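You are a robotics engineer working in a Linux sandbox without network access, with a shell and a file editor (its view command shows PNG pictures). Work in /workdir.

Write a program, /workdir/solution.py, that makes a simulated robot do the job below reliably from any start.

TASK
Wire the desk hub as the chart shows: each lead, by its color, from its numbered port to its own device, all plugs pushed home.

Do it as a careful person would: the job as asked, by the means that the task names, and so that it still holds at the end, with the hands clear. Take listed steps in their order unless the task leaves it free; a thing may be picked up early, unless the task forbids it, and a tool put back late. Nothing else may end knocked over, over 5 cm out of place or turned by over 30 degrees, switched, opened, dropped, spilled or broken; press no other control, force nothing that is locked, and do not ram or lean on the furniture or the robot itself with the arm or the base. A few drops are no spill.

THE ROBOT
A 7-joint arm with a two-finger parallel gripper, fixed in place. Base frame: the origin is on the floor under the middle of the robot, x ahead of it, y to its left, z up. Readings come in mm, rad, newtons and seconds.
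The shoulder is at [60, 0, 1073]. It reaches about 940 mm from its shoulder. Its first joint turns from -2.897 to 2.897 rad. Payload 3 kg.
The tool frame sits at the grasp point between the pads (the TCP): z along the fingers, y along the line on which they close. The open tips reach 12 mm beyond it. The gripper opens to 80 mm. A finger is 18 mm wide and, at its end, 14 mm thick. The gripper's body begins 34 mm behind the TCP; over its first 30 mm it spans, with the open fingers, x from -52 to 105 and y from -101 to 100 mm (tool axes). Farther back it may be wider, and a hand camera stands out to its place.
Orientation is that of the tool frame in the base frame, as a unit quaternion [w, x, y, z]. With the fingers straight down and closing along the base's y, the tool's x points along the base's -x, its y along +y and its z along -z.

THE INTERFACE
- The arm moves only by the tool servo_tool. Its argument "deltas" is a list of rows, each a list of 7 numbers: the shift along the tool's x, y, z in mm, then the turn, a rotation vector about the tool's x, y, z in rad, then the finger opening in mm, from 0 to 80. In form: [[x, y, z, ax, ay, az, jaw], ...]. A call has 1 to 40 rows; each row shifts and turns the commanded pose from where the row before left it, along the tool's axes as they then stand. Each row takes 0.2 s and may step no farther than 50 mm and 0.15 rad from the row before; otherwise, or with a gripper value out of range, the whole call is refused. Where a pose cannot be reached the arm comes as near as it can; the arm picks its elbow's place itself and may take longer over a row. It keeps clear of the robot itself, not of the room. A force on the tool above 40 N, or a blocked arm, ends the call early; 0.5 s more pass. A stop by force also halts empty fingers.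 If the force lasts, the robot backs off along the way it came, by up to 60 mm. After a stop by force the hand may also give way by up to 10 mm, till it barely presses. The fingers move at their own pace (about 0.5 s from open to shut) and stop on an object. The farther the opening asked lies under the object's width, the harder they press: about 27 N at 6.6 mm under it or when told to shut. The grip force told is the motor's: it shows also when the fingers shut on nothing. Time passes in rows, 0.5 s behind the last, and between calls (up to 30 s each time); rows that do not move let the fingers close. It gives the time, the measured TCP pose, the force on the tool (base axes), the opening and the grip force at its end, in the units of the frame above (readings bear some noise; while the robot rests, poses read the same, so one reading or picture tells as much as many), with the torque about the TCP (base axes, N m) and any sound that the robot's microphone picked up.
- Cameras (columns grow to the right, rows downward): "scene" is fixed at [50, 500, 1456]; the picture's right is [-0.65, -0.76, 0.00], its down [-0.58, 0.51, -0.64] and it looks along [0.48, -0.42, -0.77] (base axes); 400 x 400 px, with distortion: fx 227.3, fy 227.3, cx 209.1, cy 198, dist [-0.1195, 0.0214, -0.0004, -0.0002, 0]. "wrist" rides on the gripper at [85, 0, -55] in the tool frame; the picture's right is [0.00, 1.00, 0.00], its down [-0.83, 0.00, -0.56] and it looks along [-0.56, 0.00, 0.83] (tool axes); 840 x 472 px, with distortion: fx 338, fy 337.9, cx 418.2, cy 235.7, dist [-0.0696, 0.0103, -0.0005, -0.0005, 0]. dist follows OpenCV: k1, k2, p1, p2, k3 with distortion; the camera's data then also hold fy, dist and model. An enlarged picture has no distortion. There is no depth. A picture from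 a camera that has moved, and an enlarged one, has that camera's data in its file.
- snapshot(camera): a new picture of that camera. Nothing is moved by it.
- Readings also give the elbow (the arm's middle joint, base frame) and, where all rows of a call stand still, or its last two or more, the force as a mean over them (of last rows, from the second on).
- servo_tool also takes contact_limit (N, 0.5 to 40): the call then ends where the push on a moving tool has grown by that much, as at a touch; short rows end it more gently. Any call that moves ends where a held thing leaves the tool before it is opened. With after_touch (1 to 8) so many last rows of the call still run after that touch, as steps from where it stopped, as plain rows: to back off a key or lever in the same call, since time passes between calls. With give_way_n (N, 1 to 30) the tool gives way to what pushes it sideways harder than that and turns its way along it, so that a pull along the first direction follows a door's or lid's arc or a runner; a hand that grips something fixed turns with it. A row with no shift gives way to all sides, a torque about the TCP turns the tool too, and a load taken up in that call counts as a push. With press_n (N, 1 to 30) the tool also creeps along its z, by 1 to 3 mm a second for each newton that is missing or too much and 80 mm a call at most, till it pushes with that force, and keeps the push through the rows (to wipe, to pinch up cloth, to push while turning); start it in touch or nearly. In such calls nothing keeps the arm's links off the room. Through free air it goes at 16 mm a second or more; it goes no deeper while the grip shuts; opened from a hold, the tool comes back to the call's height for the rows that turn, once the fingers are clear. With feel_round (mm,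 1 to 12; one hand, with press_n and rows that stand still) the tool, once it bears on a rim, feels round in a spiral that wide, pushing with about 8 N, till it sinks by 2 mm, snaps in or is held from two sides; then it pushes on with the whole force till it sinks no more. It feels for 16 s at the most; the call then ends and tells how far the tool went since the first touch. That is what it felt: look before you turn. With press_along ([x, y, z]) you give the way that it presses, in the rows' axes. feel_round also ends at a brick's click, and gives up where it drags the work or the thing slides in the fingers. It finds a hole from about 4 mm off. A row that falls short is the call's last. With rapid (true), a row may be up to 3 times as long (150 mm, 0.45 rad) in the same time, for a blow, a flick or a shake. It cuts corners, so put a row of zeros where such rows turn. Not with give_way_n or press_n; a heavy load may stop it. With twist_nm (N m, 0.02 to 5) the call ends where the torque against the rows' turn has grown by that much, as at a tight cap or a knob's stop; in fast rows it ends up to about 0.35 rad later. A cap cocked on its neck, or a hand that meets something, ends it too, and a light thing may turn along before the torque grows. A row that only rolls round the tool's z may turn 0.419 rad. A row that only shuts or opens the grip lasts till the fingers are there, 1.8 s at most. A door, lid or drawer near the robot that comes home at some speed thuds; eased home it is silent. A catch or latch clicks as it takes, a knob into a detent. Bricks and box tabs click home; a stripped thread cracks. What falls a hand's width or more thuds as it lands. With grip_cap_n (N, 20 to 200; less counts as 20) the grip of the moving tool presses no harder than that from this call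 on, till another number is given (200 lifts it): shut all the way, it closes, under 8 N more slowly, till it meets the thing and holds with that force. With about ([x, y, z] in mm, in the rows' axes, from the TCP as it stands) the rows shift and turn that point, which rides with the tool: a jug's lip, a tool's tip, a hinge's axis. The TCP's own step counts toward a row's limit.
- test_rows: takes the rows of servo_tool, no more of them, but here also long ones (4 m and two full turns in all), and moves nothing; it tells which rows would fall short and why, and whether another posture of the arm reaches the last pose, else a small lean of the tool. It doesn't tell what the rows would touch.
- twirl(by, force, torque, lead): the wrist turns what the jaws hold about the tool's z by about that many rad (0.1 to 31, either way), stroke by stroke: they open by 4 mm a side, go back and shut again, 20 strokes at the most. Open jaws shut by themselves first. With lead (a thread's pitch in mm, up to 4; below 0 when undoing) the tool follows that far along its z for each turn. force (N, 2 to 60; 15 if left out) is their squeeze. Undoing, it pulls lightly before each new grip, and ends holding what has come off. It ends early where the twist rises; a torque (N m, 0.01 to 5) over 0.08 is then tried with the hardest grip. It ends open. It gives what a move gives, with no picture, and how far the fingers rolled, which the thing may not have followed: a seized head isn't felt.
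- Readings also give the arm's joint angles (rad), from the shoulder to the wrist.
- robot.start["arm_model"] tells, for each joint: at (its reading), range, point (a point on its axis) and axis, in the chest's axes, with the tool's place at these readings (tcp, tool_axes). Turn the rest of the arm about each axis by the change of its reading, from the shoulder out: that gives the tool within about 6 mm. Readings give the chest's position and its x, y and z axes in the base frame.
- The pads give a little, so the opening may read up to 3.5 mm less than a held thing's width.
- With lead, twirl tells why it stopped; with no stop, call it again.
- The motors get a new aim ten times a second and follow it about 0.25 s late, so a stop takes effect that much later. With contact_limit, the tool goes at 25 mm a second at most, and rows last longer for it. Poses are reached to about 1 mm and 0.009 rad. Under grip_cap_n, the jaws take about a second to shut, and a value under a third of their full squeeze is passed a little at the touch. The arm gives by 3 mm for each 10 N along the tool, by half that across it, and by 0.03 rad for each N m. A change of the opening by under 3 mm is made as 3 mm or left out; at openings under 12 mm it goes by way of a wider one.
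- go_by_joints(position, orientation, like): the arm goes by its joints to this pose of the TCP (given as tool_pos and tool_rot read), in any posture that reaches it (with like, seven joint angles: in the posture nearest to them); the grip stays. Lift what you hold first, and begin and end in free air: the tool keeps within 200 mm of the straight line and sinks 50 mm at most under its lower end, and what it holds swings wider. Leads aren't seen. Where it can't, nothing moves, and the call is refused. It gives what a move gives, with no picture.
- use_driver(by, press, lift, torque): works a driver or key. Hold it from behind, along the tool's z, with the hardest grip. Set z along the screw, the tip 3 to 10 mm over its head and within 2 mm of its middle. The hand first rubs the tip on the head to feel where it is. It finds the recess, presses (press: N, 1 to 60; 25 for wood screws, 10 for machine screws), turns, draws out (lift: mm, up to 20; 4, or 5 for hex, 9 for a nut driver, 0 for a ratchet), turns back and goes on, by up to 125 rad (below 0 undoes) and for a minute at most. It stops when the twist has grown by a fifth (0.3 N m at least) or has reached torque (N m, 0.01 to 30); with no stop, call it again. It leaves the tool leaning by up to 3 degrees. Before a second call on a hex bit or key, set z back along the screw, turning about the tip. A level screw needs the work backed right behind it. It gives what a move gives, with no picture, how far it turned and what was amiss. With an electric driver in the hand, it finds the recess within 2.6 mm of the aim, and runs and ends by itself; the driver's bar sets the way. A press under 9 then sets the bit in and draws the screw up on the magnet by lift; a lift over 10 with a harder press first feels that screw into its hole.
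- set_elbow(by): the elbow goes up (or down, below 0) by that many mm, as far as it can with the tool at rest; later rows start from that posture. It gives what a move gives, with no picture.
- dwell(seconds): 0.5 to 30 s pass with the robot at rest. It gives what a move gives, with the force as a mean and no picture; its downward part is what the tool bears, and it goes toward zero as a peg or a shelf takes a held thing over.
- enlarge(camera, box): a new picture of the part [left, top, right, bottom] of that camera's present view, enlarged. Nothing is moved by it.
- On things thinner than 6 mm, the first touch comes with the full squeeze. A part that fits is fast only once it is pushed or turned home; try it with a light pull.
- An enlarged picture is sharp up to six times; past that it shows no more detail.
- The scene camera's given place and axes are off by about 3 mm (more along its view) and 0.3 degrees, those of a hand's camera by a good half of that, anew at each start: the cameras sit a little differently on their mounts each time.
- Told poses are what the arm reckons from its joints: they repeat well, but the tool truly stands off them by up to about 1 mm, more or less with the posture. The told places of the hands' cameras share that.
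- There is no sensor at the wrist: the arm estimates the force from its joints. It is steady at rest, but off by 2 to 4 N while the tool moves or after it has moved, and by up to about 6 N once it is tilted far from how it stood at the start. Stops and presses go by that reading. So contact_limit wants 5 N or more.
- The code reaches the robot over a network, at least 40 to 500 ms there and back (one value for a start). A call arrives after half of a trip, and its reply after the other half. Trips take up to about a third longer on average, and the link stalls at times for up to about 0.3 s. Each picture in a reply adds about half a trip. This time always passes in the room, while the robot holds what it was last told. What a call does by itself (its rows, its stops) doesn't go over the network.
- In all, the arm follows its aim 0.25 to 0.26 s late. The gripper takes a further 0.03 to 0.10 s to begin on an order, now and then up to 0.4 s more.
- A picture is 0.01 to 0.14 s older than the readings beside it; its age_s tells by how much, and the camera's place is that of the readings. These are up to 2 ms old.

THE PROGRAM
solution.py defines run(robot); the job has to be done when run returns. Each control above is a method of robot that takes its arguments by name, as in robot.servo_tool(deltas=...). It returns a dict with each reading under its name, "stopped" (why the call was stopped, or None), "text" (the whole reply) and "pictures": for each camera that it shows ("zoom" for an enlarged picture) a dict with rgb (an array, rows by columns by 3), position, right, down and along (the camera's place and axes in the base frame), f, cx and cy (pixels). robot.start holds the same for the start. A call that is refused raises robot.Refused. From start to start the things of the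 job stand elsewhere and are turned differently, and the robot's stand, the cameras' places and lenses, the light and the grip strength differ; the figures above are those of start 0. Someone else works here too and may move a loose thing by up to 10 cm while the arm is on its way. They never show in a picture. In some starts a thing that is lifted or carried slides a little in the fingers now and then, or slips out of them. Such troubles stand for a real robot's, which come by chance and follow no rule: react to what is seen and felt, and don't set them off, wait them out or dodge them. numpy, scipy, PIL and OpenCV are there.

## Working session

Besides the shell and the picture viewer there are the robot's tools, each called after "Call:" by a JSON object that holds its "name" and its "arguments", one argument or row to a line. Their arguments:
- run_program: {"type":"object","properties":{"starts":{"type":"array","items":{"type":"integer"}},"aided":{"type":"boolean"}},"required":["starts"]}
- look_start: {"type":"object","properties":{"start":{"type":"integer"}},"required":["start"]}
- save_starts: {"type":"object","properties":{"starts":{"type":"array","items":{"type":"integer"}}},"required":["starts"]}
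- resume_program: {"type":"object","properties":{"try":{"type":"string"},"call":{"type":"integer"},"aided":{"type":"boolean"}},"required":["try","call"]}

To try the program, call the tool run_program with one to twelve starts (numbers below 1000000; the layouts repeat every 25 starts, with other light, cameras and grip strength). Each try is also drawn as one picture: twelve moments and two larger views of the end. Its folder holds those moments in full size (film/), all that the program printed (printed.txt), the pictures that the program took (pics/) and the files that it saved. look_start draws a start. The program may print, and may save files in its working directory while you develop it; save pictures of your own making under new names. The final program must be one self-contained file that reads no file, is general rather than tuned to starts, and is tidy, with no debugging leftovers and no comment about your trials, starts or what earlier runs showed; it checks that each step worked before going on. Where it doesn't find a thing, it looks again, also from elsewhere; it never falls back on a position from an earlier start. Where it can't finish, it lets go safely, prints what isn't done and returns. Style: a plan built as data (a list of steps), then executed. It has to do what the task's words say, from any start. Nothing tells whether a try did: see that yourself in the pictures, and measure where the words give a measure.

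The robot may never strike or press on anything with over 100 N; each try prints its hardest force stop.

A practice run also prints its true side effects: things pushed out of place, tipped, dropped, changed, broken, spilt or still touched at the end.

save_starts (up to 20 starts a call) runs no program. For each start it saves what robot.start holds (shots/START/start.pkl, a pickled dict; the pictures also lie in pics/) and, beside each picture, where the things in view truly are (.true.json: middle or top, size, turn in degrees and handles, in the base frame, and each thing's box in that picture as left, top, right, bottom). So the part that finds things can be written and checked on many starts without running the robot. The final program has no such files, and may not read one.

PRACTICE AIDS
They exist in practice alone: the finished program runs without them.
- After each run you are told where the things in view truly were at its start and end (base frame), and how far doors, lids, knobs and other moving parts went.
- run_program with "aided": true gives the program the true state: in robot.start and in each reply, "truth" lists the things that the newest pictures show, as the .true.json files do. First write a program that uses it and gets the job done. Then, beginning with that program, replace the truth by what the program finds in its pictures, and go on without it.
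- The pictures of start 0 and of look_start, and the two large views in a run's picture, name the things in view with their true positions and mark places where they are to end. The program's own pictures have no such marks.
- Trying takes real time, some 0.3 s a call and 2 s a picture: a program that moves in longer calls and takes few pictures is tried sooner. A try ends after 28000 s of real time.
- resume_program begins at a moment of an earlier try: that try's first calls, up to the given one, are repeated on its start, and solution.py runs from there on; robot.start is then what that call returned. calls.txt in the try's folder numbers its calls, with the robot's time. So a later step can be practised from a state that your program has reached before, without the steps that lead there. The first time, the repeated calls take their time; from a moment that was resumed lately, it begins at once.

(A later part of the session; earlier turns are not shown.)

View /workdir/view/a.png

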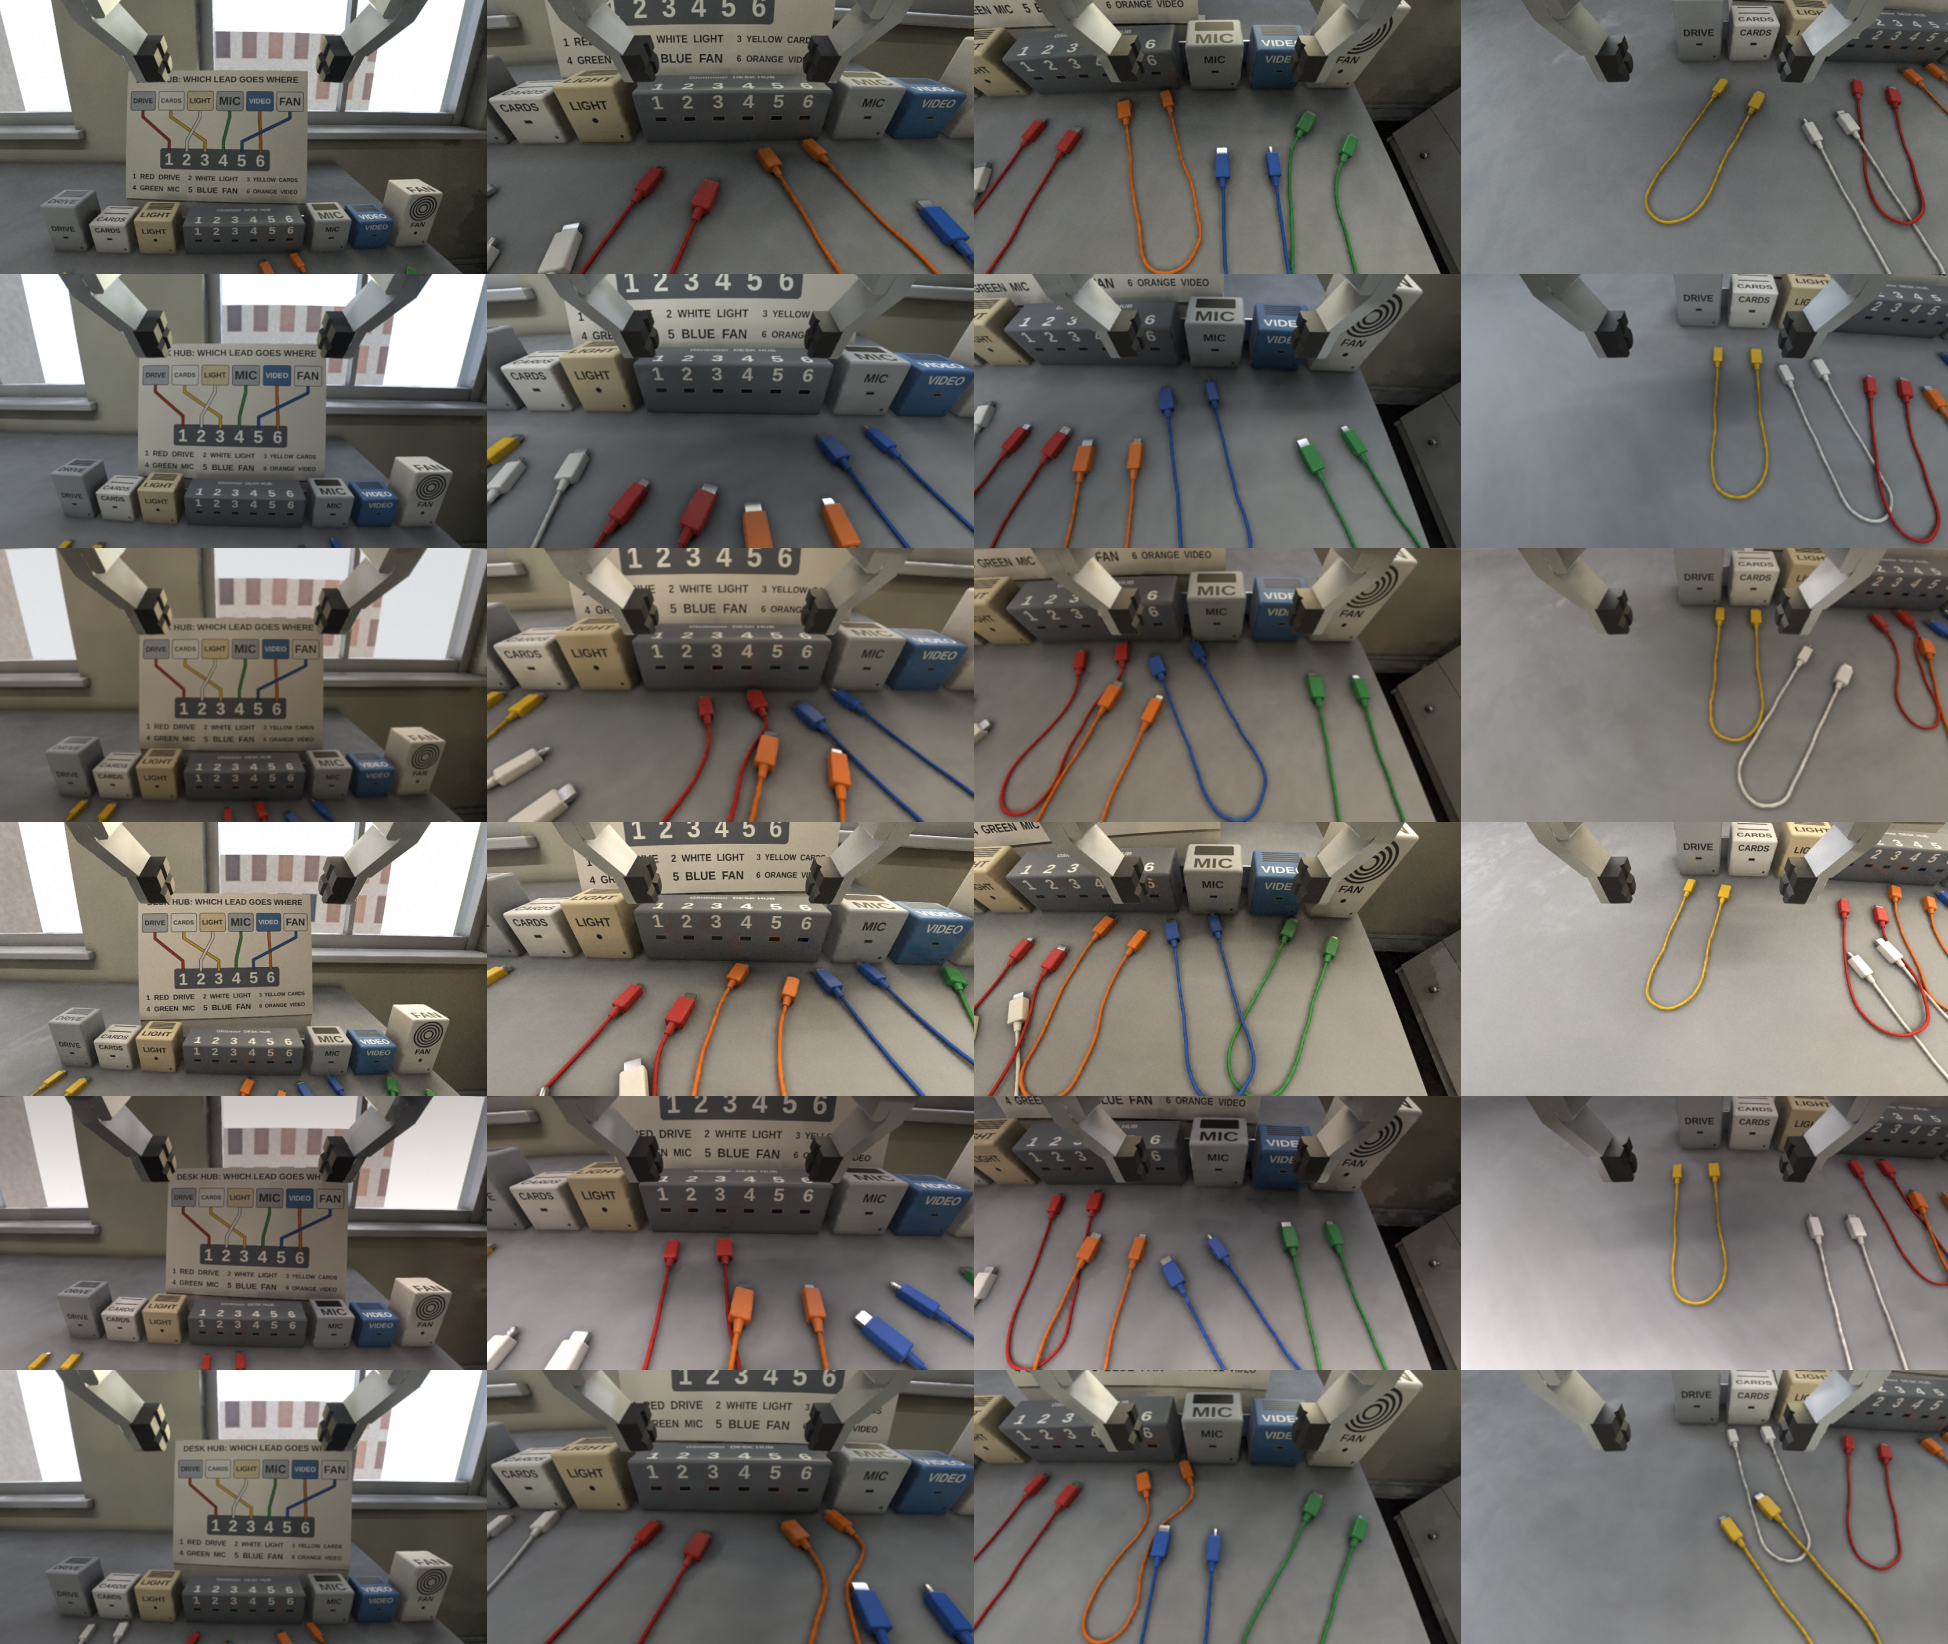

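```bash
cd /workdir && ls && cat src/a_base.py src/b_rig.py src/e_arm.py exp5.py
```

```text
exp1.py
exp2.py
exp3.py
exp4.py
exp5.py
explib.py
ik.py
lib0.py
mont.py
pics
runs
shots
show.py
solution.py
src
start0
t_spot.py
tab.py
view
"""Wire the desk hub as its chart shows, with the hand camera and a two-finger gripper."""
from dataclasses import dataclass, replace
from itertools import product

import cv2
import numpy as np
from scipy import ndimage
from scipy.optimize import least_squares, linear_sum_assignment, minimize
from scipy.spatial.transform import Rotation

UP = np.array([0.0, 0.0, 1.0])
SHOULDER = np.array([60.0, 0.0, 1073.0])
DESK_Z = 740.0  # Usual desk height; refined from the sockets.

# The hub and its devices stand in a row with their faces in one plane. Rig axes, in mm:
# x into the faces, y to the left, z up from the desk, the origin under the hub's face.
SOCKET_Z = 36.0
BOX_DEPTH = 66.0
HUB_HALF_WIDTH, HUB_HEIGHT, DEVICE_HALF_WIDTH = 110.0, 72.0, 35.0
DIGIT_ROW_X = 14.0


@dataclass(frozen=True)
class Socket:
    name: str
    y: float
    size: tuple  # Width and height of the dark opening.
    box_height: float
    end: str  # Which plug of a lead it takes.
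    tip: float  # Length of that plug's metal tip.


PORTS = [Socket(f"port {n}", 119.0 - 34 * n, (12.6, 5.0), HUB_HEIGHT, "wide", 9.0) for n in range(1, 7)]
DEVICES = [
    Socket("DRIVE", 340.0, (9.4, 3.8), 105.0, "small", 6.5),
    Socket("CARDS", 252.0, (9.4, 3.8), 70.0, "small", 6.5),
    Socket("LIGHT", 164.0, (6.4, 6.4), 82.0, "small", 10.0),
    Socket("MIC", -164.0, (9.4, 3.8), 77.0, "small", 6.5),
    Socket("VIDEO", -252.0, (9.4, 3.8), 70.0, "small", 6.5),
    Socket("FAN", -340.0, (6.4, 6.4), 125.0, "small", 10.0),
]
SOCKETS = PORTS + DEVICES
BOXES = [(0.0, HUB_HALF_WIDTH, HUB_HEIGHT)] + [(d.y, DEVICE_HALF_WIDTH, d.box_height) for d in DEVICES]


# ---------------------------------------------------------------- geometry


def turn_about(axis, angle):
    return Rotation.from_rotvec(np.eye(3)[axis] * angle).as_matrix()


def wrap(angle):
    return (angle + np.pi) % (2 * np.pi) - np.pi


def grid(*axes):
    return np.stack(np.meshgrid(*axes, indexing="ij"), -1)


@dataclass(frozen=True)
class Pose:
    p: np.ndarray
    R: np.ndarray

    def __matmul__(self, other):
        return Pose(self.p + self.R @ other.p, self.R @ other.R)

    def inverse(self):
        return Pose(-self.R.T @ self.p, self.R.T)

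    def apply(self, points):
        return np.asarray(points, float) @ self.R.T + self.p

    def shifted(self, x=0.0, y=0.0, z=0.0):
        return Pose(self.p + [x, y, z], self.R)

    @property
    def yaw(self):
        return np.arctan2(-self.R[0, 1], self.R[1, 1])


def level_pose(p, yaw=0.0):
    return Pose(np.array(p, float), turn_about(2, yaw))


def hand_pose(p, yaw=0.0, tilt=0.0):
    """Fingers down and leaning toward the heading yaw by tilt degrees, the camera behind them."""
    return Pose(np.array(p, float), turn_about(2, yaw) @ turn_about(1, np.pi - np.radians(tilt)))


class View:
    """A picture with its camera, placed in a frame of choice."""

    def __init__(self, picture, frame=None):
        self.rgb = np.asarray(picture["rgb"], np.float32)
        axes = np.array([picture["right"], picture["down"], picture["along"]], float).T
        self.pose = Pose(np.array(picture["position"], float), Rotation.from_matrix(axes).as_matrix())
        if frame is not None:
            self.pose = frame.inverse() @ self.pose
        self.focal = np.array([picture["f"], picture.get("fy", picture["f"])], float)
        self.centre = np.array([picture["cx"], picture["cy"]], float)
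        self.dist = np.array(picture.get("dist", np.zeros(5)), float)

    def project(self, points):
        """Pixels of points; those behind the camera or far off its axis land outside the picture."""
        q = (np.asarray(points, float) - self.pose.p) @ self.pose.R
        depth = np.maximum(q[..., 2], 1e-3)
        x, y = np.clip(q[..., 0] / depth, -9, 9), np.clip(q[..., 1] / depth, -9, 9)
        k1, k2, p1, p2, k3 = self.dist
        r2 = x * x + y * y
        gain = 1 + r2 * (k1 + r2 * (k2 + r2 * k3))
        u = x * gain + 2 * p1 * x * y + p2 * (r2 + 2 * x * x)
        v = y * gain + p1 * (r2 + 2 * y * y) + 2 * p2 * x * y
        pixels = np.stack([u, v], -1) * self.focal + self.centre
        return np.where((r2 < 4)[..., None], pixels, -1e3)

    def inside(self, pixels, margin=0):
        rows, cols = self.rgb.shape[:2]
        return ((pixels >= margin) & (pixels <= [cols - 1 - margin, rows - 1 - margin])).all(-1)

    def sample(self, points, image=None):
        return sample(self.rgb if image is None else image, self.project(points))

    def log_gray(self, blur=0.6):
        return np.log(cv2.GaussianBlur(self.rgb.mean(2), (0, 0), blur) + 6)


def sample(image, pixels):
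    """Values of an image at an array of sub-pixel places; zero outside it."""
    flat = pixels.reshape(-1, 2).astype(np.float32)
    count, cols = len(flat), 4096
    padded = np.zeros((-(-count // cols) * cols, 2), np.float32)
    padded[:count] = flat
    values = cv2.remap(image, padded.reshape(-1, cols, 2), None, cv2.INTER_LINEAR)
    return values.reshape(-1, *image.shape[2:])[:count].reshape(pixels.shape[:-1] + image.shape[2:])


# ---------------------------------------------------------------- finding the hub


def spot_hub(view):
    """Rough rig pose from the row of six bright digits on the hub's top, and its contrast."""
    cell = 2.5
    span = np.arange(-1000, 1000, cell)
    points = grid(span + SHOULDER[0], span, [DESK_Z + HUB_HEIGHT])[:, :, 0]
    pixels = view.project(points)
    seen = view.inside(pixels) & (np.linalg.norm(points - view.pose.p, axis=-1) < 750)
    seen = ndimage.binary_erosion(seen, iterations=3)
    bright = cv2.GaussianBlur(sample(view.log_gray(), pixels), (0, 0), 4 / cell)
    peaks = np.argwhere(seen & (bright == ndimage.maximum_filter(bright, 3)))
    yaws = np.radians(np.arange(0, 180, 1.5))
    steps = np.arange(-1, 12) * 17 / cell
    along = np.stack([-np.sin(yaws), np.cos(yaws)], -1)
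    best = (0.0, None)
    for sign in (1, -1):
        teeth = peaks[:, None, None] + sign * along[:, None] * steps[:, None]
        values = sample(bright, teeth[..., ::-1])
        score = (values[..., 1::2] - np.maximum(values[..., 0:-1:2], values[..., 2::2])).min(-1)
        score[sample(seen.astype(np.float32), teeth[..., ::-1]).min(-1) < 0.99] = 0
        i, j = np.unravel_index(score.argmax(), score.shape)
        if score[i, j] > best[0]:
            middle = teeth[i, j, 6] * cell + span[0]
            yaw = yaws[j] + np.pi * (middle @ [np.cos(yaws[j]), np.sin(yaws[j])] < 0)
            row = level_pose([middle[0] + SHOULDER[0], middle[1], DESK_Z], yaw)
            best = (score[i, j], row @ level_pose([-DIGIT_ROW_X, 0, 0]))
    return best


# ---------------------------------------------------------------- the arm


class Arm:
    """Absolute moves and pictures, in a frame of choice, on top of the robot's relative rows."""

    def __init__(self, robot):
        self.robot = robot
        self.reading = robot.start
        self.frame = level_pose([0, 0, 0])
        self.jaw = float(np.clip(robot.start["width"], 0, 80))
        self._aim = self._measured()  # Estimate of the commanded pose, in the base frame.

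    def _measured(self):
        w, x, y, z = self.reading["tool_rot"]
        return Pose(np.array(self.reading["tool_pos"], float), Rotation.from_quat([x, y, z, w]).as_matrix())

    @property
    def pose(self):
        return self.frame.inverse() @ self._measured()

    @property
    def aim(self):
        return self.frame.inverse() @ self._aim

    @property
    def force(self):
        return self.frame.R.T @ np.array(self.reading["force"], float)

    @property
    def width(self):
        return self.reading["width"]

    def _rows(self, poses, step, turn):
        rows, last = [], self._aim
        for pose in poses:
            goal = self.frame @ pose
            spin = Rotation.from_matrix(last.R.T @ goal.R).as_rotvec()
            count = int(max(np.linalg.norm(goal.p - last.p) / step, np.linalg.norm(spin) / turn)) + 1
            for i in range(count):
                axes = last.R @ Rotation.from_rotvec(spin * i / count).as_matrix()
                rows.append([*(axes.T @ (goal.p - last.p) / count), *(spin / count), self.jaw])
            last = goal
        return np.array(rows).tolist()

    def _trust_reading(self, weight):
        now = self._measured()
        spin = Rotation.from_matrix(now.R @ self._aim.R.T).as_rotvec()
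        self._aim = Pose(self._aim.p + weight * (now.p - self._aim.p),
                         Rotation.from_rotvec(weight * spin).as_matrix() @ self._aim.R)

    def push(self, *poses, step=35.0, turn=0.12, **options):
        """Command a path on which contact is expected; returns the sounds heard on the way."""
        rows, heard = self._rows(poses, step, turn), ""
        self._aim = self.frame @ poses[-1]
        for first in range(0, len(rows), 40):
            self.reading = self.robot.servo_tool(deltas=rows[first:first + 40], **options)
            heard += str(self.reading.get("heard", ""))
            if self.reading["stopped"]:
                self._trust_reading(1.0)
                break
        return heard

    def move(self, *poses, within=3.0, **options):
        """Follow a free path; True if the tool ends within so many mm of its last pose."""
        goal = poses[-1]
        for path in (poses, [goal], [goal]):
            self.push(*path, **options)
            miss = np.linalg.norm(self.pose.p - goal.p)
            twist = Rotation.from_matrix(self.pose.R @ goal.R.T).magnitude()
            if self.reading["stopped"]:
                return False
            self._trust_reading(1.0 if miss > 1.6 or twist > 0.02 else 0.4)
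            if miss <= within and twist <= 0.03:
                return True
        return False

    def can_reach(self, *poses):
        rows = self._rows(poses, 400.0, 0.8)
        return self.robot.test_rows(deltas=rows)

    def set_jaw(self, opening):
        self.jaw = float(opening)
        self.push(self.aim)

    def look(self):
        return View(self.robot.snapshot(camera="wrist")["pictures"]["wrist"], self.frame)
import pickle
def run(robot):
    arm=Arm(robot); log={}
    def keep(tag):
        r=robot.snapshot(camera='wrist'); log[tag]=(r['pictures']['wrist'],arm._measured().p,arm._measured().R,arm.width,r.get('truth')); return View(r['pictures']['wrist'])
    d=arm.pose.p-SHOULDER; az=np.arctan2(d[1],d[0])
    sc,rig=spot_hub(View(robot.start['pictures']['wrist']))
    for off in (25,70,-20):
        if sc>0.18: break
        a=az-np.sign(az)*np.radians(off)
        arm.move(hand_pose(SHOULDER+[400*np.cos(a),400*np.sin(a),-10],a,10))
        sc,rig=spot_hub(keep(f'around{off}')); print(off,sc)
    arm.frame=rig; log['rig']=(rig.p,rig.R); print(rig.p,np.degrees(rig.yaw))
    print(arm.move(hand_pose([-190,0,330],0,40)),arm.reading['joint angles']); keep('chart')
    for y in (0,250,-250):
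        print(arm.move(hand_pose([-100,y,130],0,20)),arm.reading['joint angles']); keep(f'front{y}')
    for t in (30,33):
        print('FAN',t,arm.can_reach(hand_pose([-25,-340,46],0,t))['text'])
    for i,(x,y,z) in enumerate([(-210,-330,170),(-120,-170,160),(-210,0,180),(-120,170,160),(-210,330,170)]):
        print(arm.move(hand_pose([x,y,z],0,-5)),arm.reading['joint angles']); keep(f'survey{i}')
    pickle.dump(log,open('log.pkl','wb'))
```

```bash
cd /workdir && cat lib0.py explib.py exp4.py show.py ik.py; ls runs; ls shots | head -40
```

```text
import numpy as np, cv2, pickle
from scipy.spatial.transform import Rotation as Rot
def unit(v):
    v=np.asarray(v,float); return v/np.linalg.norm(v)
class Cam:
    def __init__(s,p):
        s.rgb=p.get('rgb'); s.pos=np.array(p['position'],float)
        R=np.array([p['right'],p['down'],p['along']],float).T
        u,_,vt=np.linalg.svd(R); s.R=u@vt
        s.K=np.array([[p['f'],0,p['cx']],[0,p.get('fy',p['f']),p['cy']],[0,0,1.]])
        d=p.get('dist'); s.dist=np.zeros(5) if d is None else np.array(d,float)
    def project(s,P):
        P=np.asarray(P,float); q=(P.reshape(-1,3)-s.pos)@s.R
        x,y=q[:,0]/q[:,2],q[:,1]/q[:,2]; r2=x*x+y*y; k1,k2,p1,p2,k3=s.dist
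        g=1+k1*r2+k2*r2*r2+k3*r2**3
        xd=x*g+2*p1*x*y+p2*(r2+2*x*x); yd=y*g+p1*(r2+2*y*y)+2*p2*x*y
        return np.stack([xd*s.K[0,0]+s.K[0,2],yd*s.K[1,1]+s.K[1,2]],-1).reshape(P.shape[:-1]+(2,))
    def rays(s,uv):
        uv=np.asarray(uv,float); n=cv2.undistortPointsIter(uv.reshape(-1,1,2),s.K,s.dist,None,None,(3,30,1e-8)).reshape(-1,2)
        return (np.c_[n,np.ones(len(n))]@s.R.T).reshape(uv.shape[:-1]+(3,))
    def on_plane(s,uv,p0,n=(0,0,1)):
        d=s.rays(uv); n=np.asarray(n,float)
        return s.pos+d*(((np.asarray(p0)-s.pos)@n)/(d@n))[...,None]
def pose_of(r):
    w,x,y,z=r['tool_rot']; return np.array(r['tool_pos'],float),Rot.from_quat([x,y,z,w]).as_matrix()
def tool_R(heading,tilt,flip=False):
    f=np.array([np.cos(heading),np.sin(heading),0]); d=np.array([0,0,-1.])
    z=f*np.sin(tilt)+d*np.cos(tilt); x=-f*np.cos(tilt)+d*np.sin(tilt)
    if flip: x=-x
    return np.c_[x,np.cross(z,x),z]
def rows_to(p0,R0,p1,R1,jaw,step=30,turn=0.12):
    rv=Rot.from_matrix(R0.T@R1).as_rotvec()
    n=max(1,int(np.ceil(max(np.linalg.norm(p1-p0)/step,np.linalg.norm(rv)/turn))))
    rows=[];R=R0
    for i in range(n):
        rows.append([*map(float,R.T@(p1-p0)/n),*map(float,rv/n),float(jaw)]); R=R@Rot.from_rotvec(rv/n).as_matrix()
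    return rows
U=np.array([0,0,1.])
def hv(h): return np.array([np.cos(h),np.sin(h),0.])
class X:
    def __init__(s,robot):
        s.robot=robot; s.r=robot.start; s.log=[]; s.jaw=80; s.cmd=s.pose(); s.quiet=False
    def pose(s): return pose_of(s.r)
    def rep(s,tag):
        r=s.r
        if not s.quiet or r['stopped'] or 'heard' in r: print(tag,r['tool_pos'],'F',r['force'],'w',r['width'],r['gripper_force'],'stop',r['stopped'],'t',r['clock'],{k:v for k,v in r.items() if k not in ('stopped','text','clock','tool_pos','tool_rot','force','wrist_torque','width','gripper_force','joint angles','elbow','chest position','chest axes','pictures','truth',"joints allow a turn about the tool's z of")})
    def go(s,p,R=None,jaw=None,step=30,tag='go',**kw):
        if jaw is not None: s.jaw=jaw
        p0,R0=s.cmd; R=R0 if R is None else R
        rows=rows_to(p0,R0,np.array(p,float),R,s.jaw,step=step)
        for i in range(0,len(rows),40):
            s.r=s.robot.servo_tool(deltas=rows[i:i+40],**kw)
        s.cmd=(np.array(p,float),R)
        p1,R1=s.pose()
        if s.r['stopped']: s.cmd=(p1,R1)
        s.rep(f'{tag} err {np.round(p1-p,1)} {np.round(Rot.from_matrix(R1@R.T).as_rotvec(),3)}')
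    def grip(s,jaw,**kw):
        s.jaw=jaw; s.r=s.robot.servo_tool(deltas=[[0,0,0,0,0,0,jaw]],**kw); s.rep('grip')
    def dwell(s,t=0.5):
        s.r=s.robot.dwell(seconds=t); s.rep('dwell')
    def snap(s,tag,box=None,camera='wrist'):
        r=s.robot.enlarge(camera=camera,box=box) if box else s.robot.snapshot(camera=camera)
        s.log.append((tag,list(r['pictures'].values())[0],s.pose(),r.get('truth')))
        return r
    def truth(s,name):
        for c in('wrist','scene'):
            for t in s.robot.snapshot(camera=c)['truth']:
                if t['name']==name: return t
    def save(s): pickle.dump(s.log,open('log.pkl','wb'))
def run(robot):
    x=X(robot)
    h=np.radians(44.9); O=np.array([646.7,350,740.]); f=hv(h); l=hv(h+np.pi/2)
    th=np.radians(20); R=tool_R(h,th); B=np.array([f,l,U])
    x.go(O-120*f+85*l+150*U,tool_R(h,th),30)
    def test(c,yaw,L,y,name):
        x.quiet=False
        c=np.array(c,float); hp=np.radians(yaw+90); a=hv(hp)
        G=c+(L/2-28.5)*a; G[2]=740+15.5; Rg=tool_R(hp,th)
        x.go(G+70*U,Rg,30); x.go(G,Rg,step=12); x.grip(0); x.go(G+50*U,Rg,step=12)
        P=O-36*f+y*l+46*U
        x.go(P-20*f+15*U,R,step=15); x.go(P,R,step=10)
        x.quiet=True
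        offs=[(0,0)]+[(d,0) for d in (-4,-3,-2,-1,1,2,3,4)]+[(0,d) for d in (-4,-3,-2,-1,1,2,3,4)]
        for dy,dz in offs:
            Q=P+dy*l+dz*U
            x.go(Q,R); a0=B@(x.pose()[0]-O)-[0,y,46]; F0=np.array(x.r['force'])
            x.go(Q+12*f,R,step=3)
            print(name,dy,dz,'from',a0.round(1),'to',(B@(x.pose()[0]-O)-[0,y,46]).round(1),'F',(B@(np.array(x.r['force'])-F0)).round(1))
            x.go(Q,R,step=4)
        x.quiet=False
        x.go(P,R); x.snap(name+'front',[300,250,540,385])
        x.go(P+26*f,R,step=3,contact_limit=28); print(B@(x.pose()[0]-O),B@x.r['force']); print(x.r['text'][:200])
        x.go(x.cmd[0],R,tag='zero'); print(B@(x.pose()[0]-O),B@x.r['force'])
        x.go(x.cmd[0]-3*f,R,tag='back3'); print(B@(x.pose()[0]-O),B@x.r['force'])
        x.grip(26); print(B@(x.pose()[0]-O)); x.go(x.cmd[0]+60*U-30*f,R); x.snap(name+'end')
        print(x.truth(name))
    test([567,308,745.],-63,49,85,'red wide plug')
    test([380,522,745.],-76,46,252,'yellow small plug')
    test([408,376,745.],-32,50,164.5,'white small plug')
    x.save()
import sys,pickle,cv2,numpy as np,glob
run=sys.argv[1]; tags=sys.argv[2:]
log=pickle.load(open(glob.glob(f'runs/{run}*/log.pkl')[0],'rb'))
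ims=[]
for e in log:
    if tags and e[0] not in tags: continue
    im=e[1]['rgb'][:,:,::-1]
    if im.shape[1]>400: im=cv2.rotate(im,cv2.ROTATE_180)
    k=min(630/im.shape[1],354/im.shape[0]); im=cv2.resize(im,None,fx=k,fy=k,interpolation=cv2.INTER_AREA)
    o=np.zeros((356,632,3),np.uint8); o[:im.shape[0],:im.shape[1]]=im
    cv2.putText(o,str(e[0]),(5,20),0,.6,(0,255,255),2); ims.append(o)
while len(ims)%3: ims.append(np.zeros_like(ims[0]))
cv2.imwrite('view/a.png',np.vstack([np.hstack(ims[i:i+3]) for i in range(0,len(ims),3)]))
import pickle
exec(open('src/a_base.py').read())
M=pickle.load(open('shots/0/start.pkl','rb'))['arm_model']
at=np.array(M['at']);P=np.array(M['point'])+[0,0,1073];A=np.array(M['axis']);A/=np.linalg.norm(A,axis=1)[:,None];rng=np.array(M['range'])
def fk(q):
    T=Pose(np.zeros(3),np.eye(3))
    for i in range(7):
        R=Rotation.from_rotvec(A[i]*(q[i]-at[i])).as_matrix(); T=T@Pose(P[i]-R@P[i],R)
    return T@Pose(np.array(M['tcp'])+[0,0,1073],np.array(M['tool_axes']).T)
def ik(T,q0=None,w3=0.5):
    d=T.p-SHOULDER; az=np.arctan2(d[1],d[0])
    if q0 is None: q0=np.array([az,.6,0,1.6,0.2,.6,np.clip(wrap(az-T.yaw),-2,2)])
    def res(q):
        F=fk(q); return np.r_[F.p-T.p,300*Rotation.from_matrix(F.R@T.R.T).as_rotvec(),w3*q[2]]
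    r=least_squares(res,q0,bounds=(rng[:,0],rng[:,1])); return r.x,np.linalg.norm(r.fun[:6])
if __name__=='__main__':
  for nm,rig in (('6',level_pose([363,600,740],np.radians(90))),('17',level_pose([311,658,740],np.radians(90))),('1',level_pose([683,382,740],np.radians(45))),('14',level_pose([609,460,740],np.radians(45)))):
    for y,tilts in((-340,(30,34)),(-252,(20,30))):
      for t in tilts:
        out=[]
        for roll in (0,8,15,22,30):
            T=rig@Pose(np.array([-20,y,36.]),turn_about(0,-np.radians(roll)))@hand_pose([0,0,10],0,t)
            q,e=ik(T); out.append(f'{roll}: j4={q[3]:.2f} e={e:.1f}')
        print(nm,y,t,' | '.join(out))
002_start1
004_start0
005_start0
006_start0
007_start0
008_start0
008_start1
008_start12
008_start13
008_start16
008_start17
008_start18
008_start22
008_start3
008_start6
008_start7
008_start8
0
1
10
11
12
13
14
15
16
17
18
19
2
20
21
22
23
24
25
26
27
28
29
3
4
5
6
7
8
9
```

```bash
cd /workdir && cat > show2.py <<'E'
import sys,pickle,cv2,numpy as np
# usage: show2.py cols scale run:tag ...
cols=int(sys.argv[1]); k=float(sys.argv[2]); ims=[]
for a in sys.argv[3:]:
    run,tag=a.split(':')
    log=pickle.load(open(f'runs/{run}/log.pkl','rb'))
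    im=cv2.rotate(np.ascontiguousarray(log[tag][0]['rgb'][:,:,::-1]),cv2.ROTATE_180)
    im=cv2.resize(im,None,fx=k,fy=k,interpolation=cv2.INTER_CUBIC if k>1 else cv2.INTER_AREA)
    cv2.putText(im,a,(5,20),0,.6,(0,255,255),2); ims.append(im)
while len(ims)%cols: ims.append(np.zeros_like(ims[0]))
cv2.imwrite('view/a.png',np.vstack([np.hstack(ims[i:i+cols]) for i in range(0,len(ims),cols)]))
E
python3 show2.py 2 1 008_start0:front0 008_start0:front250 008_start7:front0 008_start7:front-250 008_start0:survey1 008_start0:survey2
```

```text
(no output)
```

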